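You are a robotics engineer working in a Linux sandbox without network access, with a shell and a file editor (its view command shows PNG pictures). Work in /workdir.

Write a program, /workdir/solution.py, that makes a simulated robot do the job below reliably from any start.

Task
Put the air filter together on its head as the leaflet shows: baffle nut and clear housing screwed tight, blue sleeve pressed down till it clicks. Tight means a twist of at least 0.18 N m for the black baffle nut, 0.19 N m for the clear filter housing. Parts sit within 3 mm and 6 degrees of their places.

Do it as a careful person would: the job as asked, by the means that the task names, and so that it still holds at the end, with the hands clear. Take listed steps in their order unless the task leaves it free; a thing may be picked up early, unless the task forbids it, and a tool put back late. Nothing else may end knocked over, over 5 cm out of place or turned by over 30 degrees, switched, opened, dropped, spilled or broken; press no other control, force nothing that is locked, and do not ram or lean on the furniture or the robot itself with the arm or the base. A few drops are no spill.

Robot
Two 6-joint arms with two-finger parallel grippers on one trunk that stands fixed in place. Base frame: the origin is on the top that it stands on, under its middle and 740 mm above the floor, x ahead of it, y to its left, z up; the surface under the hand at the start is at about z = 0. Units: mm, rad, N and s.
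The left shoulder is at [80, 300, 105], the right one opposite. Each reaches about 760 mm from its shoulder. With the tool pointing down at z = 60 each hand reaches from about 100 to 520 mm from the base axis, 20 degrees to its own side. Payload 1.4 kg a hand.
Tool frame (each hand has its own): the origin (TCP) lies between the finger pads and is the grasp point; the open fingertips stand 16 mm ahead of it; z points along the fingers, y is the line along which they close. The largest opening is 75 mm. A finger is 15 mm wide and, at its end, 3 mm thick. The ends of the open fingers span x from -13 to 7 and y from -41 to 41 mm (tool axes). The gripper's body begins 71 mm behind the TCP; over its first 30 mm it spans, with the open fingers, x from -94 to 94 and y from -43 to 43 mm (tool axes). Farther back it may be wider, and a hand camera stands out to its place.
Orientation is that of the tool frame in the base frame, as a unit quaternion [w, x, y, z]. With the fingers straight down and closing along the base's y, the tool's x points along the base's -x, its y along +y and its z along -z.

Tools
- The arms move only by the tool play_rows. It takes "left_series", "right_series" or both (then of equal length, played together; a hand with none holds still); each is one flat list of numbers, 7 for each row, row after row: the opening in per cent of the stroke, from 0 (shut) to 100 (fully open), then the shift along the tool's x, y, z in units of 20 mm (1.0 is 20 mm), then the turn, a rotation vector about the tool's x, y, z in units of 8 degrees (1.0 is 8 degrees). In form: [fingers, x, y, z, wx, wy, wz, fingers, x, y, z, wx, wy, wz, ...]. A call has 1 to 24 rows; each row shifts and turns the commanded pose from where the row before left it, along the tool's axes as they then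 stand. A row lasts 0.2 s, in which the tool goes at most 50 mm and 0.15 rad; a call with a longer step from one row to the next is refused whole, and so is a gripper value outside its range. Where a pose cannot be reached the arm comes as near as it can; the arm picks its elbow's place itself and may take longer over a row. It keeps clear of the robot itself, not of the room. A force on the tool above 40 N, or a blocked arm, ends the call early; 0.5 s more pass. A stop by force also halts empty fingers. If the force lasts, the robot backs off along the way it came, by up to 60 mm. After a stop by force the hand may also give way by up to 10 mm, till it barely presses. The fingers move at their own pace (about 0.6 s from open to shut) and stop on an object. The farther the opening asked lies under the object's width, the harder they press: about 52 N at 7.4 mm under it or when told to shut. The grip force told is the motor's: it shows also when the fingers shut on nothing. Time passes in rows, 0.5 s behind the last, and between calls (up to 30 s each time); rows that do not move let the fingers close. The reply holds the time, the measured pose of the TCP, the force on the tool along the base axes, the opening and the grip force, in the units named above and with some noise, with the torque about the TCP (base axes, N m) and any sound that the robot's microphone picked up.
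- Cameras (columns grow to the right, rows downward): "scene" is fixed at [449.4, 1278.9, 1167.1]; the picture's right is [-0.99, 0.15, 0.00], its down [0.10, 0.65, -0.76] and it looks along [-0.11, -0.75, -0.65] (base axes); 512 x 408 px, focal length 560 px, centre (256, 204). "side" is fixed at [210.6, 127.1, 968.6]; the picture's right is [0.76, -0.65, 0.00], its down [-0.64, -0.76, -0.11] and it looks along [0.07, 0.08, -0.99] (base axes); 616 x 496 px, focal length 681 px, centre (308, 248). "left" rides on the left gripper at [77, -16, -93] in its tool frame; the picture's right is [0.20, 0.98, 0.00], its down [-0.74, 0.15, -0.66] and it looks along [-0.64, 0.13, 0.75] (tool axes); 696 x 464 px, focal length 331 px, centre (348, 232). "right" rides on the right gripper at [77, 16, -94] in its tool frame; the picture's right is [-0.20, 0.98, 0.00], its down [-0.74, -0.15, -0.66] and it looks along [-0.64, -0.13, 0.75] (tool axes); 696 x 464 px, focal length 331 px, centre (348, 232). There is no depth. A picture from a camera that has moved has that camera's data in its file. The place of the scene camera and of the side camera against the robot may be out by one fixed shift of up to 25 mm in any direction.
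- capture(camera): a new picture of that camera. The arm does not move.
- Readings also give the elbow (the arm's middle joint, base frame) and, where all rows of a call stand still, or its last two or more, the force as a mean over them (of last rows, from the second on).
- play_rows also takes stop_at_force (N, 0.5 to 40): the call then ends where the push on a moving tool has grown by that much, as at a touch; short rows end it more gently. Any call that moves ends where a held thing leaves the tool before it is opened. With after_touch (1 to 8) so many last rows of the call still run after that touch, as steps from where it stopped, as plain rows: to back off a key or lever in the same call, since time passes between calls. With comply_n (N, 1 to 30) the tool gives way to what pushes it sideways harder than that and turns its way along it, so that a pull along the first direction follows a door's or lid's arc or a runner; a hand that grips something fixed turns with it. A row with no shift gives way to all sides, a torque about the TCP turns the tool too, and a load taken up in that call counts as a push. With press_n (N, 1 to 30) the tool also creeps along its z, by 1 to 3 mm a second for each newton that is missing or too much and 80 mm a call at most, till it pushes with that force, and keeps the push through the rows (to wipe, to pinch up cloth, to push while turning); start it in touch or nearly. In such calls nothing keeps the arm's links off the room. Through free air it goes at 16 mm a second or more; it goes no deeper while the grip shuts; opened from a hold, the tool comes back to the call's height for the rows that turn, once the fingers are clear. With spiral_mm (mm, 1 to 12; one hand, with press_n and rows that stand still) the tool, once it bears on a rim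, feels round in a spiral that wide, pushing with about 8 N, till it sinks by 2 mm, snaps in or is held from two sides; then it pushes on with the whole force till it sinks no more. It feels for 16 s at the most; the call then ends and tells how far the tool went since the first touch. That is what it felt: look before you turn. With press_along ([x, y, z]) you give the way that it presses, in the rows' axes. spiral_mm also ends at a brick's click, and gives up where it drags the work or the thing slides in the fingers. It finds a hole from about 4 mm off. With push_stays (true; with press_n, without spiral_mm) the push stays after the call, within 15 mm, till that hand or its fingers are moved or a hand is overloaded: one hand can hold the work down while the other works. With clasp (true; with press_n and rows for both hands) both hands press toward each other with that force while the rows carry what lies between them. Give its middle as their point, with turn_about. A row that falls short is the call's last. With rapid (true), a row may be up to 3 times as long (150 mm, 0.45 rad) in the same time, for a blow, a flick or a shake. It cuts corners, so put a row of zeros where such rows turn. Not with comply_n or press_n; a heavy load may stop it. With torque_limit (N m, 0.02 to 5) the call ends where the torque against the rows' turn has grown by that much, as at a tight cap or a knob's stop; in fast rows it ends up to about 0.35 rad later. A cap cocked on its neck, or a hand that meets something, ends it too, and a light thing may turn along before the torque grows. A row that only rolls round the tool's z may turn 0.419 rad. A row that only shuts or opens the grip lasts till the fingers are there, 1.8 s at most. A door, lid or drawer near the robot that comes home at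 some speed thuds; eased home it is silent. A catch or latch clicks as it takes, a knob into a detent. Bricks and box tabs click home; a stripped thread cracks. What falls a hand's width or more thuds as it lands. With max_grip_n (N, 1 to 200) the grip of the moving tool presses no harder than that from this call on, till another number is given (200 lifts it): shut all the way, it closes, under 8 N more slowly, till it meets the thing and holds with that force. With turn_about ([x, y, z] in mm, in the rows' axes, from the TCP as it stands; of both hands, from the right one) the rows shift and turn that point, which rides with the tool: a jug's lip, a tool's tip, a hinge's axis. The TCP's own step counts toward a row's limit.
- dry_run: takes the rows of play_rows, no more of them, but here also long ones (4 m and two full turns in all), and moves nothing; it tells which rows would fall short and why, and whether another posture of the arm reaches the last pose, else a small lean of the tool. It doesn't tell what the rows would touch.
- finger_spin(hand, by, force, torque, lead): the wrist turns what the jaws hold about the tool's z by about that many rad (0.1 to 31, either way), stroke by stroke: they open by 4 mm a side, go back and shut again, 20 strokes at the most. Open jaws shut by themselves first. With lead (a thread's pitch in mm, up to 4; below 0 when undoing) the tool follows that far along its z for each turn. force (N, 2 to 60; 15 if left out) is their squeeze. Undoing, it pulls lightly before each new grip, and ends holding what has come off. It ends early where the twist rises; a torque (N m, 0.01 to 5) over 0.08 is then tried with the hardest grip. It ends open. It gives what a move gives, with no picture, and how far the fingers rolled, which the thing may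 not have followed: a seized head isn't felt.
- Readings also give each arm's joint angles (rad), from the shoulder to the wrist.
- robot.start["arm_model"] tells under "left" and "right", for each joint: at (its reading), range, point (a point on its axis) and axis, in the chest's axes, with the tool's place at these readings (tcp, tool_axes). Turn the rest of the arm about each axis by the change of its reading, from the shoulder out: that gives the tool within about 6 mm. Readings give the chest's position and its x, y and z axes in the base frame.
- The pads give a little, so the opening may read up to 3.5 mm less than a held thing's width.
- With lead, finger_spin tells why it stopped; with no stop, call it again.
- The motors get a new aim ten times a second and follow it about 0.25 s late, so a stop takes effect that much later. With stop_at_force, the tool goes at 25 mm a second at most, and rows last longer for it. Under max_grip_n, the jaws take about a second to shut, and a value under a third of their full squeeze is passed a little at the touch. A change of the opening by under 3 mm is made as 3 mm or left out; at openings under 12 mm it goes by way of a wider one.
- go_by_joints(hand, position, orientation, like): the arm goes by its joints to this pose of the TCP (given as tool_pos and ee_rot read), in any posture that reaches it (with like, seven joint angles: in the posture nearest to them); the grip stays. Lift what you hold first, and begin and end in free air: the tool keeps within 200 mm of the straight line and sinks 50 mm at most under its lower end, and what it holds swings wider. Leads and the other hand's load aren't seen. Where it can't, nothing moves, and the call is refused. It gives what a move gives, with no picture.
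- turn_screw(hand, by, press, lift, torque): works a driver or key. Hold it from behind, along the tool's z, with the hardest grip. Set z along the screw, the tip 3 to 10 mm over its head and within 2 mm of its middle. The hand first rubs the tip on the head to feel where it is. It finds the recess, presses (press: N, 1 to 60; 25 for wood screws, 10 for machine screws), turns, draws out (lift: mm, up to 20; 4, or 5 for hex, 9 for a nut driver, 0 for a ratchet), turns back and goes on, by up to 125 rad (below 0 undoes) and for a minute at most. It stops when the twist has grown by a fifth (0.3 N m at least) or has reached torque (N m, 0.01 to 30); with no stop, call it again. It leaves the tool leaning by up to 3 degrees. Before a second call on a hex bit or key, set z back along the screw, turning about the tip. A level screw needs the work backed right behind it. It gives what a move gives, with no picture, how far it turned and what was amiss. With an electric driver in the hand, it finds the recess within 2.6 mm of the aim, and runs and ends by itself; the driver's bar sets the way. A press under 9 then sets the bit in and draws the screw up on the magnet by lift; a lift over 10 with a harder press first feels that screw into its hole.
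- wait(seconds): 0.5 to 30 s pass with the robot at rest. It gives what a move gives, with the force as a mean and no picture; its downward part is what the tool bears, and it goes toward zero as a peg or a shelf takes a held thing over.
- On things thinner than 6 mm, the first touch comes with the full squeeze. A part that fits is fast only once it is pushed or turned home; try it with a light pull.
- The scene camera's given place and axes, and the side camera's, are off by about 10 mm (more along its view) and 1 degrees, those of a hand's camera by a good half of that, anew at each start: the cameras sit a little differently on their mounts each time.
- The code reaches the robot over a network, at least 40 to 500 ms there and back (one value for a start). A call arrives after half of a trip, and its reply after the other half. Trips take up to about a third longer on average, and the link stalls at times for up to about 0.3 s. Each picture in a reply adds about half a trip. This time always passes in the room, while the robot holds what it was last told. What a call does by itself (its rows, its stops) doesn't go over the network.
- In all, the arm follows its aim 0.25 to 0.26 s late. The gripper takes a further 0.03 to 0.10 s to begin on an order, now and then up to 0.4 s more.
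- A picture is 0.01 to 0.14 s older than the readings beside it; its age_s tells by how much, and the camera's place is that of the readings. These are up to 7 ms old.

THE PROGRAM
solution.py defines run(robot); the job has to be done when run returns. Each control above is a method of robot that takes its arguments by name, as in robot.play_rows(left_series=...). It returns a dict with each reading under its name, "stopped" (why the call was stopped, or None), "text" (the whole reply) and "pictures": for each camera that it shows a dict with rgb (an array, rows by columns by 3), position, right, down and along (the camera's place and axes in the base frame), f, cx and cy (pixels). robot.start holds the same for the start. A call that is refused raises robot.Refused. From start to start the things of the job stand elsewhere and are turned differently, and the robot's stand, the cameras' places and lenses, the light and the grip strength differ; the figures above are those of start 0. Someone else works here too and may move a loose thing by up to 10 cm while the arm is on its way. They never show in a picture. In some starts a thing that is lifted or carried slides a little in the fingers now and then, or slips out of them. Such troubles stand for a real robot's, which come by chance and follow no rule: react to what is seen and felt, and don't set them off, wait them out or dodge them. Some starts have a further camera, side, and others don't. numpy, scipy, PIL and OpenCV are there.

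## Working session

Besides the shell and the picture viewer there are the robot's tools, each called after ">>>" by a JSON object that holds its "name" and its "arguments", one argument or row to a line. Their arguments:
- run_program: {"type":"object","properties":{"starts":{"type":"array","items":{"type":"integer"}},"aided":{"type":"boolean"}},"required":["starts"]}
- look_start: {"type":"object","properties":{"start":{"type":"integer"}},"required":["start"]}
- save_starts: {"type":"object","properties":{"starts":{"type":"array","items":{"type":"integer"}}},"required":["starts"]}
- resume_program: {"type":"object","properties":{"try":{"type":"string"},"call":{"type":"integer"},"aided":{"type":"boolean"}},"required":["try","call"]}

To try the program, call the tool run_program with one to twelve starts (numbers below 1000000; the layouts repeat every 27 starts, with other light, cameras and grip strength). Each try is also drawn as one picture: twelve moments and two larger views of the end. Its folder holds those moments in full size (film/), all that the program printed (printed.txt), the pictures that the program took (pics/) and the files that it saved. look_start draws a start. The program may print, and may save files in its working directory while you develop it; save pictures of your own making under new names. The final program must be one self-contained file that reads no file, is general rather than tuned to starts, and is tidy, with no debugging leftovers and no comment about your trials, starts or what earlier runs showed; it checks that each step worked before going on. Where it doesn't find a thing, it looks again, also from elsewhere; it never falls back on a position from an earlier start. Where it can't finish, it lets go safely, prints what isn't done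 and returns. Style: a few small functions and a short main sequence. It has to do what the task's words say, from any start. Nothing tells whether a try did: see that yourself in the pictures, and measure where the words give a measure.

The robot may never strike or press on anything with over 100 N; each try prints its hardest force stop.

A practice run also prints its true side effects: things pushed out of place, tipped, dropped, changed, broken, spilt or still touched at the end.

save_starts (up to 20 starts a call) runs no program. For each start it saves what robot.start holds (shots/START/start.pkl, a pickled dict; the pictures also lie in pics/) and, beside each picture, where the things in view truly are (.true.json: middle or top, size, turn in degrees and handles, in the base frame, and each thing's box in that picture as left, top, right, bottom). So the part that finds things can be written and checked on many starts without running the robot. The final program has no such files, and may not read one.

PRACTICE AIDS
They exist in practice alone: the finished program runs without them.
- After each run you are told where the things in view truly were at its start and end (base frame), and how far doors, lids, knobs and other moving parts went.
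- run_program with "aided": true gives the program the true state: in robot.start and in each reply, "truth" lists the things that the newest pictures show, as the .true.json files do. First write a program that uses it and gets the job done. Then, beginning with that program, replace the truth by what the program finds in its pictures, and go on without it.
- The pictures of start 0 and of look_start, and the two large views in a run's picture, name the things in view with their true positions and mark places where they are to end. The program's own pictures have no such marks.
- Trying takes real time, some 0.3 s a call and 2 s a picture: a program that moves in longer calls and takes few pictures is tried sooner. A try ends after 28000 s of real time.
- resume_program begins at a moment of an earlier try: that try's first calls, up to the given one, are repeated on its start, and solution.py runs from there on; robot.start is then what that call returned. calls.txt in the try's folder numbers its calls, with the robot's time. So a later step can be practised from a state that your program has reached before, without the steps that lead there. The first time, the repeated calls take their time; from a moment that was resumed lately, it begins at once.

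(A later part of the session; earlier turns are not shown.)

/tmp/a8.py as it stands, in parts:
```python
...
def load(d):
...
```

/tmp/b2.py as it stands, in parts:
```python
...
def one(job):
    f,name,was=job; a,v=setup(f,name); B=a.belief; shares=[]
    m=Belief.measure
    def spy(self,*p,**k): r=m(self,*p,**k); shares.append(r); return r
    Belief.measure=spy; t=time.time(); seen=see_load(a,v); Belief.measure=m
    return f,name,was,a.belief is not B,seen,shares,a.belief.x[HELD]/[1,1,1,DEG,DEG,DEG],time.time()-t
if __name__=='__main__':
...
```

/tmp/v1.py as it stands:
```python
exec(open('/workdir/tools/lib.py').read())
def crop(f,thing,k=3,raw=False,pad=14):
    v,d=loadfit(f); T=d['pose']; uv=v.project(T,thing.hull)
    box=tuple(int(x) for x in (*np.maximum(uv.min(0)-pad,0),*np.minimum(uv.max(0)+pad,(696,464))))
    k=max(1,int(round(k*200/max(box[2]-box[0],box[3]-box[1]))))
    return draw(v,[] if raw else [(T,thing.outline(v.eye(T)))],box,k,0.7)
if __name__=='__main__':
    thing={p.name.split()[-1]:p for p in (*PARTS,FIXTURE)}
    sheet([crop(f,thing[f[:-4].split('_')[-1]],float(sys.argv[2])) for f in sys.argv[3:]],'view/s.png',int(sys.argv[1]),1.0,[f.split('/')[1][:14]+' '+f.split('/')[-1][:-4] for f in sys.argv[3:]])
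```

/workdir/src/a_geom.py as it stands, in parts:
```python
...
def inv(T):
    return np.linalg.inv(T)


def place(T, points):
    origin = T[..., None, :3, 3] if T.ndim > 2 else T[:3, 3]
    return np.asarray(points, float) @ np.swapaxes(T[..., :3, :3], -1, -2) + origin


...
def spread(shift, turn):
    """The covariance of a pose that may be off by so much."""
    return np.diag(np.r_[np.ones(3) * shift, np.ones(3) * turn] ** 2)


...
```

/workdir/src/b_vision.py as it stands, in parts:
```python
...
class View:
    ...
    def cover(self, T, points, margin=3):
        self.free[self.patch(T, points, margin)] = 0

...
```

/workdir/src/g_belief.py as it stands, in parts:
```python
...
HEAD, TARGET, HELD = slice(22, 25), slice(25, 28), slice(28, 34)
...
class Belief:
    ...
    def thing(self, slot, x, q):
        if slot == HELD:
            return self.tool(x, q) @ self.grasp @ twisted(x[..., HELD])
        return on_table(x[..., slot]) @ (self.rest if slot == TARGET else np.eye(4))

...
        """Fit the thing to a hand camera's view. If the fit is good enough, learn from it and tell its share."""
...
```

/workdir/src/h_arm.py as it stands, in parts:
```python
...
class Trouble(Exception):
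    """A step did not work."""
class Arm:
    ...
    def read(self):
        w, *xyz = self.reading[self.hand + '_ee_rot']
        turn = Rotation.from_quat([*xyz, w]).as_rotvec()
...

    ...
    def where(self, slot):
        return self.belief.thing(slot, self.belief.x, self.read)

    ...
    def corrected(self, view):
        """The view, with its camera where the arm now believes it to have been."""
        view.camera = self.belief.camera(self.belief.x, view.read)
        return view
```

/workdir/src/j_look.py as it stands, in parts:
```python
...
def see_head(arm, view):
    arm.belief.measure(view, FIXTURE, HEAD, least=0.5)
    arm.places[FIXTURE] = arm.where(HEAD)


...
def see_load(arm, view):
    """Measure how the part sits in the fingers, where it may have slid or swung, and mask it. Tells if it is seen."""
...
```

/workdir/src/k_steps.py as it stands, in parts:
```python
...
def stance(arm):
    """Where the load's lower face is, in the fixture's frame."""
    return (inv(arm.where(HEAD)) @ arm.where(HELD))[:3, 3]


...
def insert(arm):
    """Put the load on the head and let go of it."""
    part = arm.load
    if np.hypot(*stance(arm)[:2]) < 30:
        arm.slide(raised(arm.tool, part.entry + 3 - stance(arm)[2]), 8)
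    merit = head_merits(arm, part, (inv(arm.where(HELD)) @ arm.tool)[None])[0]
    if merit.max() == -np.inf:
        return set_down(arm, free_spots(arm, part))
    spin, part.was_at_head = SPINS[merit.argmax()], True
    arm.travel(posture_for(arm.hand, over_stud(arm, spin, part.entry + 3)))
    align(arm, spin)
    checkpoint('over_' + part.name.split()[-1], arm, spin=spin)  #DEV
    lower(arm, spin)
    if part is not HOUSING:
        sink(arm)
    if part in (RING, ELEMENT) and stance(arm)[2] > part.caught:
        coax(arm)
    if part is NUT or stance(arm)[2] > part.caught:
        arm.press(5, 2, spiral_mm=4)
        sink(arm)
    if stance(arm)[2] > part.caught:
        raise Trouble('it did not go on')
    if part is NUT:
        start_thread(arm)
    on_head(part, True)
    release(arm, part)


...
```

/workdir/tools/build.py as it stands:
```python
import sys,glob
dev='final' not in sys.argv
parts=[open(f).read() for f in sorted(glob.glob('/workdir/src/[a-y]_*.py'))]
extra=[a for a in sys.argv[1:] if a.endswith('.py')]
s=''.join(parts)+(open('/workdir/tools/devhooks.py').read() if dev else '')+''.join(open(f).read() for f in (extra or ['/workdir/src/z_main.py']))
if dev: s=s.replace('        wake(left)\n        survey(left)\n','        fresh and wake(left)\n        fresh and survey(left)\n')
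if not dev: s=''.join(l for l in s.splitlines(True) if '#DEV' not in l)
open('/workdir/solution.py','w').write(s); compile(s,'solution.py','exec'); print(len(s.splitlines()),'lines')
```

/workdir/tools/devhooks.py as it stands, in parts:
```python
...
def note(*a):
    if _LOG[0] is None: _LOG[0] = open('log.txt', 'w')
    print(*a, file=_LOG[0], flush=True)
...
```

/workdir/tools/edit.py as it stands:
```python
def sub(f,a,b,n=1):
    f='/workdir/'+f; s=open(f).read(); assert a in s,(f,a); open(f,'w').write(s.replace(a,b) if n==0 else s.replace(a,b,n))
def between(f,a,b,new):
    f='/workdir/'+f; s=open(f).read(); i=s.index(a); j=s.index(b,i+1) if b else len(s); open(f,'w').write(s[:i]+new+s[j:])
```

```bash
cd /workdir && cat src/g_belief.py; grep -n "def see_load" -A14 old/src_ctx9/j_look.py; cat src/h_arm.py
```

```text
# ---------------------------------------------------------------- what an arm believes

OFFSET, SAG, PLAY, MOUNTING = slice(0, 6), slice(6, 10), slice(10, 16), slice(16, 22)
HEAD, TARGET, HELD = slice(22, 25), slice(25, 28), slice(28, 34)
PLAY_DOUBT = np.diag(np.radians([0.1, 0.15, 0.2, 0.35, 0.3, 0.2])) ** 2


class Belief:
    """A Kalman filter for the errors of an arm's joints and camera mount and for the poses of what it works on:
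    the fixture, the part to be picked (target) and the part in the fingers (held)."""

    def __init__(self, hand):
        self.hand, self.x, self.P = hand, np.zeros(HELD.stop), np.zeros((HELD.stop,) * 2)
        self.mount, self.rest, self.grasp = MOUNTS[hand], np.eye(4), np.eye(4)
        self.reset(OFFSET, np.radians([0, -0.5, 1.3, -0.5, 0, 0]), np.diag(np.radians([0.05, 0.6, 1, 2, 2, 2])) ** 2)
        self.reset(SAG, np.radians([1.5, 0, 10, 8]), np.diag(np.radians([1, 1, 5, 5])) ** 2)
        self.reset(PLAY, 0, PLAY_DOUBT)
        self.reset(MOUNTING, 0, spread(0.8, 0.25 * DEG))

    def reset(self, slot, value, doubt):
        self.P[slot], self.P[:, slot] = 0, 0
        self.x[slot], self.P[slot, slot] = value, doubt

    def put(self, slot, T, turn=0.2):
        """Begin anew with a thing that rests on the table at about this pose."""
        self.reset(slot, [*T[:2, 3], np.arctan2(T[1, 0], T[0, 0])], np.diag([40, 40, turn]) ** 2)

    def moved(self, change):
        """The joints' play is forgotten as they turn."""
        keep = np.exp(-np.abs(change).max() / 0.15)
        self.x[PLAY] *= keep
        self.P[PLAY] *= keep
        self.P[:, PLAY] *= keep
        self.P[PLAY, PLAY] += (1 - keep ** 2) * PLAY_DOUBT

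    def error(self, x, q):
        """True posture less read posture; each joint sags by the lever, in metres, of the hand's weight."""
        upper, fore, wrist, neck, tool = links(self.hand, q)
        weight = tool[..., :3, :] @ (-30, 0, -120, 1)
        levers = [np.cross(way * T[..., :3, k], T[..., :3, 3] - weight)[..., 2] / 1000
                  for T, k, way in ((upper, 1, 1), (fore, 1, 1), (wrist, 1, 1), (neck, 0, -1))]
        return x[..., OFFSET] + x[..., PLAY] + (x[..., SAG] * np.stack(levers, -1)) @ np.eye(6)[1:5]

    def tool(self, x, q):
        return tool_at(self.hand, q + self.error(x, q))

    def camera(self, x, q):
        return self.tool(x, q) @ self.mount @ twisted(x[..., MOUNTING])

    def thing(self, slot, x, q):
        if slot == HELD:
            return self.tool(x, q) @ self.grasp @ twisted(x[..., HELD])
        return on_table(x[..., slot]) @ (self.rest if slot == TARGET else np.eye(4))

    def measure(self, view, thing, slot, guess=None, least=0.4, tries=800):
        """Fit the thing to a hand camera's view. If the fit is good enough, learn from it and tell its share."""
        xs = self.x + 1e-5 * np.eye(len(self.x) + 1, len(self.x), -1)
        seen = inv(self.camera(xs, view.read)) @ self.thing(slot, xs, view.read)
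        H = twist(inv(seen[0]) @ seen[1:]).T / 1e-5
        doubt = H @ self.P @ H.T + spread(0.25, 0.15 * DEG)
        prior = view.camera @ seen[0]
        if guess is None:
            poses = prior @ twisted(RANDOM.multivariate_normal(np.zeros(6), 2 * doubt, tries))
            guesses = [prior, poses[np.argmax(view.agreement(poses, thing.outline(view.eye(prior))[::2], 1))]]
        else:
            guesses = [guess]
        fit = max((view.fit(T, thing.outline, prior, doubt, (4, 3, 2, 2)) for T in guesses), key=lambda f: f.share)
        change = twist(inv(prior) @ fit.pose)
        note('  measure', thing.name, 'share %.2f' % fit.share, change / [1, 1, 1, DEG, DEG, DEG], 'chi %.0f' % (change @ inv(doubt) @ change))  #DEV
        sketch(view, thing, prior, fit)  #DEV
        if fit.share < least:
            return 0
        gain = self.P @ H.T @ inv(doubt)
        self.x += gain @ change
        self.P -= gain @ (doubt - fit.doubt) @ gain.T
        self.P = (self.P + self.P.T) / 2
        return fit.share
192:def see_load(arm, view):
193-    """Measure how the part sits in the fingers, whether it has slid or not, and mask it."""
194-    slid = copy.deepcopy(arm.belief)
195-    slid.P[HELD, HELD] += spread((5, 0.1, 5), (0, 0.15, 0))
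196-    firm = arm.belief.measure(view, arm.load, HELD)
197-    up = arm.where(HELD)[2, :3]
198-    if firm < 0.8 and slid.measure(view, arm.load, HELD) > firm + 0.08 and slid.x[HELD][:3] @ up < 5:
199-        arm.belief = slid
200-        note('  SLID', slid.x[HELD])  #DEV
201-    arm.corrected(view).cover(arm.where(HELD), arm.load.hull)


# ---------------------------------------------------------------- driving an arm

class Trouble(Exception):
    """A step did not work."""


class Arm:
    """One arm, moved in true poses. places maps each thing on the table to its pose; both arms share it."""

    def __init__(self, robot, hand, places):
        self.robot, self.hand, self.places, self.belief = robot, hand, places, Belief(hand)
        self.reading, self.aperture, self.load, self.other = robot.start, 75, None, None
        self.walls, self.sounds, self.shift = [], '', np.zeros(3)
        self.first_read = self.read

    @property
    def read(self):
        w, *xyz = self.reading[self.hand + '_ee_rot']
        turn = Rotation.from_quat([*xyz, w]).as_rotvec()
        return posture_for(self.hand, pose(self.reading[self.hand + '_tool_pos'] + self.shift, turn))

    @property
    def posture(self):
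        return self.read + self.belief.error(self.belief.x, self.read)

    @property
    def tool(self):
        return tool_at(self.hand, self.posture)

    @property
    def opening(self):
        return self.reading[self.hand + '_opening']

    def rebase(self):
        """Shift the arm's foot, and the fixture with it, so that the tool began at the place that was read."""
        miss = tool_at(self.hand, self.first_read) - self.belief.tool(self.belief.x, self.first_read)
        step = miss[:3, 3] * [1, 1, 0] - self.shift
        self.shift += step
        self.belief.x[HEAD] += step
        BASES[self.hand] += step

    def as_read(self, postures):
        return postures - self.belief.error(self.belief.x, postures)

    def slack(self, postures):
        return slack(postures - self.belief.x[OFFSET])

    def where(self, slot):
        return self.belief.thing(slot, self.belief.x, self.read)

    def bodies(self, without=None):
        """All that the arm must keep clear of."""
        upper, fore, _, _, tool = links(self.other.hand, self.other.posture)
        arm = [(ARM_FOOT, pose(BASES[self.other.hand])), (ARM_LINK, upper), (ARM_LINK, fore), (ARM_HAND, tool)]
        return MAST + self.walls + arm + [(thing, T) for thing, T in self.places.items() if thing is not without]

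    def carried(self):
        own = tool_balls(self.hand, self.opening)
        return own if self.load is None else np.vstack([own, self.load.balls(inv(self.tool) @ self.where(HELD))])

    def play(self, steps, **options):
        """Play steps of the tool (shift and turn in its own axes); returns why it stopped early, if it did."""
        rows = np.column_stack([np.full(len(steps), self.aperture / 0.75), np.divide(steps, [20] * 3 + [8 * DEG] * 3)])
        for first in range(0, len(rows), 24):
            before, options[self.hand + '_series'] = self.read, rows[first:first + 24].ravel().tolist()
            self.reading = self.robot.play_rows(**options)
            self.belief.moved(self.read - before)
            trace(self, 'play_rows', options)  #DEV
            stopped = self.reading['stopped']
            self.sounds += str(self.reading.get('heard', ''))
            if self.load and (self.opening < 2 * self.load.radius - 8 or 'left the tool' in (stopped or '')):
                self.load.last_seen, self.load = self.tool[:3, 3], None
                raise Trouble('it slipped out of the fingers')
            if "robot's body" in self.reading['text']:
                raise Trouble('the trunk is in the way')
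            if stopped:
                return stopped

    def follow(self, postures, pace=35, **options):
        """Go through these true postures, at so many mm a row."""
        q = np.vstack([self.read, self.as_read(postures)])
        q = np.vstack([q[0], through(q, -(-60 // len(postures)))])
        T = tool_at(self.hand, q)
        steps = twist(inv(T[:-1]) @ T[1:])
        effort = np.maximum(np.linalg.norm(steps[:, :3], axis=1), 300 * np.linalg.norm(steps[:, 3:], axis=1)) / pace
        rows = np.r_[0, np.cumsum(effort + 1e-9)]
        marks = np.linspace(0, rows[-1], int(rows[-1]) + 2)
        T = tool_at(self.hand, np.column_stack([np.interp(marks, rows, joint) for joint in q.T]))
        return self.play(twist(inv(T[:-1]) @ T[1:]), **options)

    def slide(self, goal, pace=15):
        """Go straight to a true pose of the tool."""
        start = self.tool
        if self.follow(posture_for(self.hand, start @ twisted(SHARES[:, None] * twist(inv(start) @ goal))), pace):
            raise Trouble('the hand met something')

    def settle(self, goal, within=1.0):
        """Go straight to a true pose, and make up for what the soft joints leave."""
        for _ in range(3):
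            if np.linalg.norm(twist(inv(self.tool) @ goal) * [1, 1, 1, 60, 60, 60]) > within:
                self.slide(goal)

    def travel(self, goal):
        """Go to a true posture by a free way."""
        corners, shortfall = route(self.hand, self.posture, goal, self.carried(), self.bodies())
        note('travel', self.hand, goal, len(corners), 'short %.0f' % shortfall)  #DEV
        if shortfall > 22:
            raise Trouble('there is no free way')
        if self.follow(corners[1:]):
            raise Trouble('the arm was stopped on its way')

    def way_out(self, posture):
        """The freest short way from a posture: back along the fingers, upward, or up from the shoulder."""
        tool = tool_at(self.hand, posture)
        lines = posture_for(self.hand, np.array([backed(tool, 80 * SHARES), raised(tool, 80 * SHARES)]))
        ways = np.vstack([lines, [posture - np.outer(0.25 * SHARES, np.eye(6)[1])]])
        room = clearance(self.hand, ways, self.carried(), self.bodies() + [TABLE])
        merit = np.minimum(room, 20).mean(1) + room.min(1) + 300 * np.minimum(self.slack(ways).min(1), 0)
        note('way out', merit, room.min(1))  #DEV
        return ways[merit.argmax()]

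    def withdraw(self):
        self.follow(self.way_out(self.posture), 20)

    def pressing(self, force):
        """The options of a call that presses straight down, or with a force below zero pulls straight up."""
        ahead = tool_at(self.hand, self.as_read(posture_for(self.hand, raised(self.tool, -20 * np.sign(force)))))
        way = (inv(tool_at(self.hand, self.read)) @ ahead)[:3, 3]
        return {'press_n': abs(force), 'press_along': unit(way).tolist()}

    def press(self, force, rows, **options):
        return self.play(np.zeros((rows, 6)), **self.pressing(force), **options)

    def grip(self, aperture, force=60):
        self.aperture, self.load = aperture, None
        self.play(np.zeros((1, 6)), max_grip_n=force)

    def picture(self):
        _CALLS[0] += 1  #DEV
        return spy(self, self.robot.capture(camera=self.hand))['pictures'][self.hand]  #DEV
        return self.robot.capture(camera=self.hand)['pictures'][self.hand]

    def look(self):
        view = hand_view(self.picture(), self.hand, self.tool, self.belief.mount, self.opening)
        view.read = self.read
        return self.corrected(view)

    def corrected(self, view):
        """The view, with its camera where the arm now believes it to have been."""
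        view.camera = self.belief.camera(self.belief.x, view.read)
        return view
```

```bash
cd /workdir && cat src/a_geom.py src/b_vision.py
```

```text
"""Assemble the air filter: swirl ring, element, baffle nut, housing, guard sleeve.

Lengths are in mm, angles in rad, poses are 4 x 4 matrices. A part's frame has its origin in the middle of the face
that goes down on the head and z along its axis. The fixture's frame stands on the table under the stud.
"""
import copy
import functools
import itertools
from collections import namedtuple

import cv2
import numpy as np
from scipy.spatial.transform import Rotation

DEG = np.pi / 180
X, Y, Z = np.eye(3)


# ---------------------------------------------------------------- geometry

def unit(v):
    return v / np.maximum(np.linalg.norm(v, axis=-1, keepdims=True), 1e-9)


def pose(shift=(0, 0, 0), turn=(0, 0, 0)):
    """The pose with this origin and rotation vector; both may be stacks."""
    shift, turn = np.broadcast_arrays(np.asarray(shift, float), np.asarray(turn, float))
    T = np.zeros(shift.shape[:-1] + (4, 4))
    T[..., :3, :3] = Rotation.from_rotvec(turn.reshape(-1, 3).copy()).as_matrix().reshape(T[..., :3, :3].shape)
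    T[..., :3, 3], T[..., 3, 3] = shift, 1
    return T


def frame(origin, z, x):
    """The pose with this origin and z axis, and its x axis as near to x as can be."""
    z = unit(np.asarray(z, float))
    y = unit(np.cross(z, x))
    T = np.eye(4)
    T[:3] = np.column_stack([np.cross(y, z), y, z, origin])
    return T


def inv(T):
    return np.linalg.inv(T)


def place(T, points):
    origin = T[..., None, :3, 3] if T.ndim > 2 else T[:3, 3]
    return np.asarray(points, float) @ np.swapaxes(T[..., :3, :3], -1, -2) + origin


def turn_of(T):
    return Rotation.from_matrix(T[..., :3, :3]).as_rotvec()


def twist(T):
    return np.concatenate([T[..., :3, 3], turn_of(T)], -1)


def twisted(x):
    return pose(x[..., :3], x[..., 3:])


def spread(shift, turn):
    """The covariance of a pose that may be off by so much."""
    return np.diag(np.r_[np.ones(3) * shift, np.ones(3) * turn] ** 2)


def raised(T, height):
    return pose(np.multiply.outer(height, Z)) @ T


def angle(a, b):
    return float(np.arccos(np.clip(unit(a) @ unit(b), -1, 1)))


def grid(*axes):
    return np.array(list(itertools.product(*axes)), float)


def backed(T, distance):
    return T @ pose(-np.multiply.outer(distance, Z))


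# ---------------------------------------------------------------- fitting outlines to pictures
# An outline is an array (n, 3, 3): for each sample its point, its tangent and a vector that points out of the body.

def segment(a, b, out, step=3.0):
    a, b = np.asarray(a, float), np.asarray(b, float)
    n = max(1, round(np.linalg.norm(b - a) / step))
    points = a + (b - a) * ((np.arange(n) + 0.5) / n)[:, None]
    return np.stack(np.broadcast_arrays(points, unit(b - a), np.asarray(out, float)), 1)


def circle(radius, z, step=2.0, centre=(0, 0)):
    a = np.linspace(0, 2 * np.pi, max(8, round(2 * np.pi * radius / step)), endpoint=False)
    out = np.stack([np.cos(a), np.sin(a), 0 * a], 1)
    return np.stack([out * radius + [*centre, z], np.cross(Z, out), out], 1)


def rectangle(low, high, z, step):
    corners = [(low[0], low[1], z), (high[0], low[1], z), (high[0], high[1], z), (low[0], high[1], z)]
    return np.concatenate([segment(corners[i - 1], corners[i], out, step) for i, out in enumerate((-X, -Y, X, Y))])


def flanks(profile, eye, step=2.0):
    """The silhouette that the eye sees of a body of revolution round z, given as (radius, z) from the bottom up."""
    lines, slopes = [np.zeros((0, 3, 3))], [(r1 - r0) / (z1 - z0) for (r0, z0), (r1, z1) in itertools.pairwise(profile)]
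    for (r0, z0), (r1, z1), slope in zip(profile, profile[1:], slopes):
        cosine = (r0 + slope * (eye[2] - z0)) / max(np.hypot(*eye[:2]), 1e-6)
        for a in np.arctan2(eye[1], eye[0]) + np.array([1, -1]) * np.arccos(cosine) if abs(cosine) < 1 else ():
            out = np.array([np.cos(a), np.sin(a), 0])
            lines.append(segment(r0 * out + z0 * Z, r1 * out + z1 * Z, out - slope * Z, step))
    for corner, pair in zip(profile[1:], itertools.pairwise(slopes)):
        rim = circle(*corner, step)
        below, above = (((eye - rim[:, 0]) * (rim[:, 2] - slope * Z)).sum(1) > 0 for slope in pair)
        lines.append(rim[below != above])
    return np.concatenate(lines)


def hidden(points, eye, boxes=(), cylinders=()):
    """Which points lie behind a box (low corner, high corner) or a cylinder round z (radius, low, high)."""
    ray = eye - points
    ray[np.abs(ray) < 1e-6] = 1e-6
    blocked = np.zeros(len(points), bool)
    least = 0.8 / np.linalg.norm(ray, axis=1)
    for low, high in boxes:
        a, b = (np.add(low, 0.2) - points) / ray, (np.subtract(high, 0.2) - points) / ray
        blocked |= np.minimum(np.maximum(a, b).min(1), 1) > np.maximum(np.minimum(a, b).max(1), least)
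    for radius, low, high in cylinders:
        a, b = (low + 0.2 - points[:, 2]) / ray[:, 2], (high - 0.2 - points[:, 2]) / ray[:, 2]
        flat = (ray[:, :2] ** 2).sum(1)
        middle = -(points[:, :2] * ray[:, :2]).sum(1) / flat
        half = np.sqrt(np.maximum(middle ** 2 - ((points[:, :2] ** 2).sum(1) - (radius - 0.2) ** 2) / flat, 0))
        leave = np.minimum(np.minimum(np.maximum(a, b), middle + half), 1)
        blocked |= leave > np.maximum(np.maximum(np.minimum(a, b), middle - half), least)
    return blocked


WOOD = np.float32([4.6, 0.26, -0.36])
Fit = namedtuple('Fit', 'pose doubt share samples')


class View:
    """A picture, the pose of its camera, and masks of the pixels that are free of the hand or show known things.

    A pixel's tint is its log brightness, its log of red over green and its log of blue over green.
    """

    def __init__(self, picture, camera=None):
        self.rgb = np.ascontiguousarray(picture['rgb'][..., :3], np.float32)
        self.smooth = cv2.GaussianBlur(self.rgb, (0, 0), 0.8)
        self.f, self.centre = picture['f'], np.array([picture['cx'], picture['cy']]) - 0.5
        self.camera = frame(picture['position'], picture['along'], picture['right']) if camera is None else camera
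        self.free = np.ones(self.rgb.shape[:2], np.uint8)
        self.known, self.fields = False, {}

    def project(self, T, points):
        local = place(inv(self.camera) @ T, points)
        return local[..., :2] / np.maximum(local[..., 2:], 1) * self.f + self.centre

    def rays(self, pixels):
        flat = (np.asarray(pixels, float) - self.centre) / self.f
        return unit(np.concatenate([flat, np.ones_like(flat[..., :1])], -1)) @ self.camera[:3, :3].T

    def eye(self, T):
        return place(inv(T), self.camera[:3, 3])

    def sample(self, image, pixels):
        flat = pixels.reshape(-1, 2).astype(np.float32)
        padded = np.resize(flat, (len(flat) // 256 + 1, 256, 2))
        values = cv2.remap(image, padded, None, cv2.INTER_LINEAR if image.dtype == np.float32 else cv2.INTER_NEAREST)
        return values.reshape((-1,) + image.shape[2:])[:len(flat)].reshape(pixels.shape[:-1] + image.shape[2:])

    def patch(self, T, points, margin=0):
        """A mask of the hull of the points, widened by so many pixels."""
        mask, points = np.zeros_like(self.free), points[place(inv(self.camera) @ T, points)[:, 2] > 5]
        if len(points):
            hull = cv2.convexHull(np.clip(self.project(T, points), -4000, 4000).round().astype(np.int32))
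            cv2.polylines(cv2.fillConvexPoly(mask, hull, 1), [hull], True, 1, 2 * margin + 1)
        return mask > 0

    def cover(self, T, points, margin=3):
        self.free[self.patch(T, points, margin)] = 0

    def trace(self, T, outline):
        """The outline's pixels, and their unit normals, pointing out of the body."""
        at, along, out = (self.project(T, outline[:, 0] + 0.1 * v) for v in (0, outline[:, 1], outline[:, 2]))
        normal = unit((along - at)[..., ::-1] * [1, -1])
        return at, normal * np.where((normal * (out - at)).sum(-1, keepdims=True) < 0, -1, 1)

    def field(self, blur):
        """The direction of the edges at each pixel, as the doubled angle's cosine and sine times their clarity."""
        if blur not in self.fields:
            level = np.log(self.smooth + 25)
            gx, gy = (cv2.Sobel(level, cv2.CV_32F, *d, scale=1 / 8) for d in ((1, 0), (0, 1)))
            xx, xy, yy = (gx * gx).sum(2), (gx * gy).sum(2), (gy * gy).sum(2)
            both = np.dstack([xx - yy, 2 * xy]) / (xx + yy + 0.035 ** 2)[..., None]
            self.fields[blur] = cv2.GaussianBlur(both, (0, 0), blur) if blur else both
        return self.fields[blur]

    def agreement(self, T, outline, blur=0):
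        """How well edges run along the outline, from 0 (chance) to 1, for one pose or a stack of them."""
        at, n = self.trace(T, outline)
        field, seen = self.sample(self.field(blur), at), self.sample(self.free, at)
        along = field[..., 0] * (n[..., 0] ** 2 - n[..., 1] ** 2) + field[..., 1] * 2 * n[..., 0] * n[..., 1]
        return (along * seen).sum(-1) / np.maximum(seen.sum(-1), 0.35 * len(outline) + 1e-6)

    def nearest_edges(self, at, normal, reach, polarity=None):
        """For each pixel: the offset along its normal to the likeliest edge, and a weight for it."""
        steps = np.arange(-reach - 1.5, reach + 1.6, 0.5)
        line = at[:, None] + steps[:, None] * normal[:, None]
        side = normal[:, None, ::-1] * [1, -1]
        profile = sum(self.sample(self.smooth, line + k * side) for k in (-1, 0, 1)) / 3
        slope = (profile[:, 2:] - profile[:, :-2]) / (profile.mean((1, 2), keepdims=True) + 25)
        strength = np.linalg.norm(slope, axis=2) if polarity is None else np.maximum(slope @ polarity, 0)
        before, peak, after = strength[:, :-2], strength[:, 1:-1], strength[:, 2:]
        offsets = steps[2:-2]
        merit = (peak >= before) * (peak >= after) * np.sqrt(peak) * np.exp(-0.7 * (offsets / reach) ** 2)
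        pick = np.arange(len(at)), merit.argmax(1)
        fine = 0.25 * (after - before)[pick] / np.maximum((2 * peak - before - after)[pick], 1e-6)
        clear = self.sample(self.free, line).min(1) * (merit[pick] > 0)
        return offsets[pick[1]] + np.clip(fine, -0.5, 0.5), clear * peak[pick] ** 2 / (peak[pick] ** 2 + 0.05 ** 2)

    def fit(self, T, outline_of, prior, doubt, reaches=(6, 4, 3, 2, 2), polarity=None):
        """Draw the pose T onto the picture's edges; outline_of(eye) gives the outline.

        doubt is the covariance of the prior pose, as shift and turn in its own axes. Returns the pose, its
        covariance, the share of the visible outline that lies on edges and the number of its samples.
        """
        x, stiff = twist(inv(prior) @ T), inv(doubt)
        nudges = np.vstack([np.zeros(6), np.diag([1e-2] * 3 + [1e-4] * 3)])
        for reach in reaches:
            poses = prior @ twisted(x + nudges)
            outline = outline_of(self.eye(poses[0]))
            at, normal = self.trace(poses[0], outline)
            miss, weight = self.nearest_edges(at, normal, reach, polarity)
            slopes = ((self.project(poses[1:], outline[:, 0]) - at) * normal).sum(-1).T / nudges.sum(0)
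            step = np.zeros(6)
            for scale in (reach, reach / 2, reach / 4, reach / 4):
                w = weight / (1 + ((miss - slopes @ step) / scale) ** 2) ** 2 / (0.5 + reach / 4) ** 2
                firmness = slopes.T * w @ slopes + stiff
                step = np.linalg.solve(firmness, slopes.T * w @ miss - stiff @ x)
            x += step
        seen = max(self.sample(self.free, at).sum(), 0.35 * len(outline), 1)
        on_edges = (weight * (np.abs(miss - slopes @ step) < 0.9)).sum()
        return Fit(prior @ twisted(x), inv(firmness), on_edges / seen, seen)

    def contrast(self):
        """Each pixel's tint less that of the table's wood nearby."""
        level = np.log(self.smooth + 8)
        tint = np.dstack([level.mean(2), level[..., 0] - level[..., 1], level[..., 2] - level[..., 1]])
        brown = (np.abs(tint[..., 1:] - WOOD[1:]) < (0.14, 0.18)).all(2)
        tint -= np.median(tint[brown], 0) if brown.any() else WOOD
        wood = (np.abs(tint) < (0.7, 0.09, 0.14)).all(2).astype(np.float32)[..., None]
        shade = cv2.blur(cv2.blur(np.dstack([tint * wood, wood]), (35, 35)), (35, 35))
        return tint - shade[..., :3] / (shade[..., 3:] + 0.05)

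    def likeness(self, colour):
        """How near each pixel comes to a colour, given as a contrast and its spread."""
        near = np.exp(-0.5 * (((self.contrast - colour[0]) / colour[1]) ** 2).sum(2))
        like_wood = np.exp(-0.5 * ((self.contrast[..., 1:] / np.float32([0.06, 0.09])) ** 2).sum(2))
        return np.where(self.known, 0, near * (1 - like_wood) * self.free)
```

```bash
cd /workdir && cp -r src old/src_ctx10 && python3 - <<'EOF'
exec(open('/workdir/tools/edit.py').read())
s=open('src/j_look.py').read()
i=s.index('def see_load')
s=s[:i]+'''def see_load(arm, view):
    """Measure how the part sits in the fingers, where it may have slid or swung, and mask it. Tells if it is seen."""
    before, best, held = arm.belief, 0, arm.where(HELD)
    pads = place(inv(held) @ arm.tool, 8 * Z)
    swing = 0.2 * np.r_[np.cross(pads, Y), Y]
    slid, swung = spread((5, 0.1, 5), (0, 0.15, 0)), spread((5, 0.1, 5), 0) + np.outer(swing, swing)
    for doubt, tries, good_enough in ((0, 800, 1), (slid, 2000, 0.8), (swung, 5000, 0.55)):
        if best < good_enough:
            belief = copy.deepcopy(before)
            belief.P[HELD, HELD] += doubt
            share = belief.measure(view, arm.load, HELD, tries=tries)
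            if share > best + 0.08 and place(belief.thing(HELD, belief.x, view.read) - held, pads)[2] < 5:
                arm.belief, best = belief, share
                tries > 800 and note('  SLID', belief.x[HELD])  #DEV
    arm.corrected(view).cover(arm.where(HELD), arm.load.hull)
    return best > 0
'''
open('src/j_look.py','w').write(s)
sub('src/k_steps.py','''        see_load(arm, view)
        see_head(arm, view)
        note('align miss', stance(arm))  #DEV
        miss = (stance(arm) - arm.load.entry * Z) * [1, 1, 0.3]
        if np.linalg.norm(miss) < 1.5 and''','''        seen = see_load(arm, view)
        see_head(arm, view)
        note('align miss', stance(arm))  #DEV
        miss = (stance(arm) - arm.load.entry * Z) * [1, 1, 0.3]
        if seen and np.linalg.norm(miss) < 1.5 and''')
sub('src/k_steps.py','''    if stance(arm)[2] > part.caught:
        raise Trouble('it did not go on')''','''    if stance(arm)[2] > part.caught or np.hypot(*stance(arm)[:2]) > 10:
        raise Trouble('it did not go on')''')
EOF
sed -i 's/return f,name,was,a.belief is not B,seen/return f,name,was,len(shares)>1 and max(shares[1:])>shares[0]+0.08 and np.abs(a.belief.x[HELD]\/[1,1,1,DEG,DEG,DEG]).max()>0,seen/' /tmp/b2.py; python3 tools/build.py; python3 /tmp/b2.py
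```

```text
1674 lines
555
time 0.12459438040449812 old 18 new 21
045_start333 227_062_housing was 1 now 0 seen 1 [0.77 0.77] [ 1.  -0.2 -1.3]
045_start335 198_055_housing was 1 now 1 seen 1 [0.58 0.81] [ 4.2 -0.4 -2.7]
046_start334 103_028_element was 0 now 0 seen 0 [0 0 0] [0. 0. 0.]
046_start334 133_042_element was 1 now 1 seen 1 [0.73 0.89] [ 1.6  0.6 -3. ]
046_start334 257_065_housing was 1 now 1 seen 1 [0.   0.51 0.6 ] [-9.1 -0.8  0. ]
046_start340 210_059_housing was 1 now 0 seen 1 [0.66 0.68] [-3.2  0.7 -0.1]
046_start343 041_014_ring was 1 now 0 seen 1 [0.6  0.52] [-3.4 -0.6 -0.5]
046_start345 192_059_housing was 1 now 0 seen 1 [0.53 0.59 0.52] [ 0.4 -0.6 -0.3]
046_start347 192_055_housing was 1 now 1 seen 1 [0.41 0.56] [-3.4 -0.3  3.8]
046_start347 196_058_housing was 1 now 1 seen 1 [0.41 0.54 0.56] [ 4.1 -0.5 -4. ]
046_start350 042_016_ring was 0 now 1 seen 1 [0.51 0.63] [-3.5 -3.1 -0.6]
048_start348 071_029_element was 1 now 0 seen 1 [0.75 0.79] [ 0.4 -0.4 -0.1]
048_start348 203_058_housing was 1 now 0 seen 1 [0.55 0.51] [ 1.6  0.2 -0.2]
048_start352 140_049_nut was 1 now 0 seen 1 [0.65 0.69] [ 0.5 -0.4  1.7]
048_start354 043_019_ring was 0 now 1 seen 1 [0.54 0.55 0.63] [-9.6 -3.  36.7]
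048_start355 056_019_ring was 1 now 1 seen 1 [0.5  0.77] [ 0.4  0.4 -6. ]
048_start356 232_062_housing was 1 now 0 seen 1 [0.59 0.57] [ 0.8 -0.5  0.5]
048_start358 203_064_housing was 1 now 0 seen 1 [0.81] [ 1.7 -1.  -1.2]
048_start360 239_063_housing was 0 now 1 seen 1 [0.   0.   0.72] [ 30.1  -1.9 -18.9]
048_start360 242_066_housing was 0 now 1 seen 1 [0.   0.   0.71] [ 30.3  -1.9 -19.1]
```

```bash
cd /workdir && grep -n "SLID" -B4 -A3 runs/046_start345/log.txt | cut -c1-220 | head -60; ls runs/046_start345/fits | grep -E "^19[0-9]"; cat /tmp/v2.py
```

```text
300-travel left [ 1.49 -0.05  1.91  1.29  2.36 -1.57] 4 short 0
301-#191 t=383 l play_r18  [233.8  69.7 196.9] rel [ -1.1   1.6 134.7] F 1.1 -0.4 0.9 M -0.05 0.1 -0.04 op 46.1 44.2  
302-  measure filter housing share 0.54 [ 0.17 -0.16 -0.24  0.   -0.07 -0.  ] chi 1
303-  measure filter housing share 0.64 [-15.57  -0.5    0.96  -0.13  12.71  -0.02] chi 13
304:  SLID [-15.07  -0.25  -0.27  -0.     0.22  -0.  ]
305-  measure filter head share 0.51 [-3.01 -2.07  2.15 -0.42  0.46 -0.14] chi 3
306-align miss [  2.53 -12.68 133.2 ]
307-#193 t=385 l play_r5  [234.   69.1 196.5] rel [ -0.1  -1.8 132.5] F -0.9 3.5 -3.6 M -0.04 -0.03 -0.01 op 46.1 43.8  
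190_057_housing.jpg
190_057_housing.pkl
190_058_housing.jpg
190_058_housing.pkl
192_059_housing.jpg
192_059_housing.pkl
192_060_housing.jpg
192_060_housing.pkl
192_061_head.jpg
192_061_head.pkl
196_062_housing.jpg
196_062_housing.pkl
196_063_housing.jpg
196_063_housing.pkl
196_064_head.jpg
196_064_head.pkl
exec(open('/tmp/v1.py').read().split("if __name__")[0])
thing={p.name.split()[-1]:p for p in (*PARTS,FIXTURE)}
fs=sys.argv[3:]
ims=[];names=[]
for f in fs:
    t=thing[f[:-4].split('_')[-1]]
    ims+=[crop(f,t,float(sys.argv[2]),True),crop(f,t,float(sys.argv[2]))]; names+=[f.split('/')[1][:14]+' '+f.split('/')[-1][:-4]]*2
sheet(ims,'view/s.png',int(sys.argv[1]),1.0,names)
```

```bash
cd /workdir && sed -n 294,330p runs/046_start345/log.txt | cut -c1-200; python3 /tmp/v2.py 4 1.3 runs/046_start345/fits/{190_057,190_058,192_059,192_060}_housing.pkl
```

```text
#186 t=375 l play_r1  [ 261.  -177.2   28. ]  F -2.8 5.1 0.1 M 0.04 -0.01 0.0 op 64.8 0.1  
#187 t=376 l play_r1 max_grip_n=45 [ 261.3 -178.2   28.1]  F 1.3 -2.5 3.0 M 0.12 0.04 0.03 op 46.1 44.0  
#188 t=377 l play_r1  [ 261.3 -177.9   34.2]  F -0.5 -0.1 -3.8 M -0.06 -0.01 0.0 op 46.1 44.3  
#189 t=378 l play_r4  [ 280.1 -121.8   88.3]  F 3.2 -6.2 -0.3 M -0.01 -0.07 0.07 op 46.1 43.4  
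  measure filter housing share 0.62 [ 0.46  0.06 -1.4   0.04 -0.2   0.  ] chi 1
  measure filter housing share 0.67 [ 3.41  0.24 -0.82  0.2  -2.39  0.01] chi 1
travel left [ 1.49 -0.05  1.91  1.29  2.36 -1.57] 4 short 0
#191 t=383 l play_r18  [233.8  69.7 196.9] rel [ -1.1   1.6 134.7] F 1.1 -0.4 0.9 M -0.05 0.1 -0.04 op 46.1 44.2  
  measure filter housing share 0.54 [ 0.17 -0.16 -0.24  0.   -0.07 -0.  ] chi 1
  measure filter housing share 0.64 [-15.57  -0.5    0.96  -0.13  12.71  -0.02] chi 13
  SLID [-15.07  -0.25  -0.27  -0.     0.22  -0.  ]
  measure filter head share 0.51 [-3.01 -2.07  2.15 -0.42  0.46 -0.14] chi 3
align miss [  2.53 -12.68 133.2 ]
#193 t=385 l play_r5  [234.   69.1 196.5] rel [ -0.1  -1.8 132.5] F -0.9 3.5 -3.6 M -0.04 -0.03 -0.01 op 46.1 43.8  
#194 t=386 l play_r1  [233.9  70.2 195.2] rel [  1.   -0.6 131.1] F -1.3 0.4 -2.4 M 0.01 -0.06 0.04 op 46.1 43.5  
#195 t=387 l play_r1  [233.3  69.6 195.9] rel [  0.5  -0.1 131.8] F 0.6 -3.1 1.0 M 0.04 -0.05 0.04 op 46.1 43.4  
  measure filter housing share 0.71 [-0.62 -0.    0.04  0.25  0.08  0.03] chi 3
  measure filter housing share 0.71 [-0.64  0.12 -8.1   0.07 -0.33  0.01] chi 3
  measure filter head share 0.69 [-1.43 -1.87  1.21 -0.31  0.24  0.01] chi 1
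align miss [  1.35   0.6  130.61]
CHECKPOINT over_housing call 196
#197 t=388 l play_r1  [232.6  69.5 189.9] rel [  0.6   0.5 125.8] F -0.2 -0.6 1.6 M 0.03 -0.02 0.02 op 46.1 43.6  
#198 t=389 l play_r1  [233.1  69.1 184.1] rel [  0.   -0.4 120. ] F -1.2 -3.2 2.5 M 0.05 0.11 -0.01 op 46.1 43.3  
#199 t=390 l play_r1  [234.9  69.  183.4] rel [ -0.2  -3.6 119.5] F -0.7 -2.9 5.5 M 0.07 0.11 -0.03 op 46.1 43.4  
#200 t=391 l play_r2  [235.7  69.4 182.8] rel [  0.1  -4.1 118.8] F -2.6 0.4 7.2 M 0.02 0.03 -0.02 op 46.1 43.8  
#201 t=408 l play_r2 press_n=5 spiral_mm=4 [238.4  73.9 181.4] rel [  3.5  -8.7 117.7] F -1.0 2.1 7.0 M -0.05 0.01 0.01 op 46.1 43.4  {'the left tool went since the first touch': [2.8, 4.6, -0.8]}
#202 t=413 l play_r24 press_n=4 [238.4  73.6 181.4] rel [  3.5  -8.6 117.6] F 1.0 -2.3 8.6 M 0.0 -0.01 -0.07 op 46.1 43.9  
TROUBLE filter housing it did not go on
#203 t=414 l play_r3  [231.7  75.5 185.4] rel [  6.    2.5 121.3] F 0.3 3.2 -3.1 M -0.01 -0.06 0.0 op 46.1 43.7  
travel left [ 1.41 -0.06  1.79  1.36  2.13 -1.66] 2 short 0
#204 t=415 l play_r1  [231.6  69.8 196.6] rel [  0.5   2.3 132.4] F 0.2 0.4 -1.5 M -0.06 0.07 -0.02 op 46.1 43.9  
  measure filter housing share 0.69 [-0.18 -0.02  0.07  0.13  0.02  0.01] chi 1
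  measure filter housing share 0.69 [-0.09  0.01  2.47 -0.12 -0.59 -0.01] chi 1
  measure filter head share 0.70 [-1.44 -1.52  1.2  -0.27  0.22 -0.06] chi 1
align miss [  1.41   3.06 131.29]
#206 t=416 l play_r1  [232.6  68.9 195.4] rel [ -0.2   0.4 131.3] F 1.5 0.4 1.6 M 0.0 0.06 -0.05 op 46.1 44.1  
  measure filter housing share 0.71 [-0.21 -0.11 -0.01  0.07  0.07  0.01] chi 1
```

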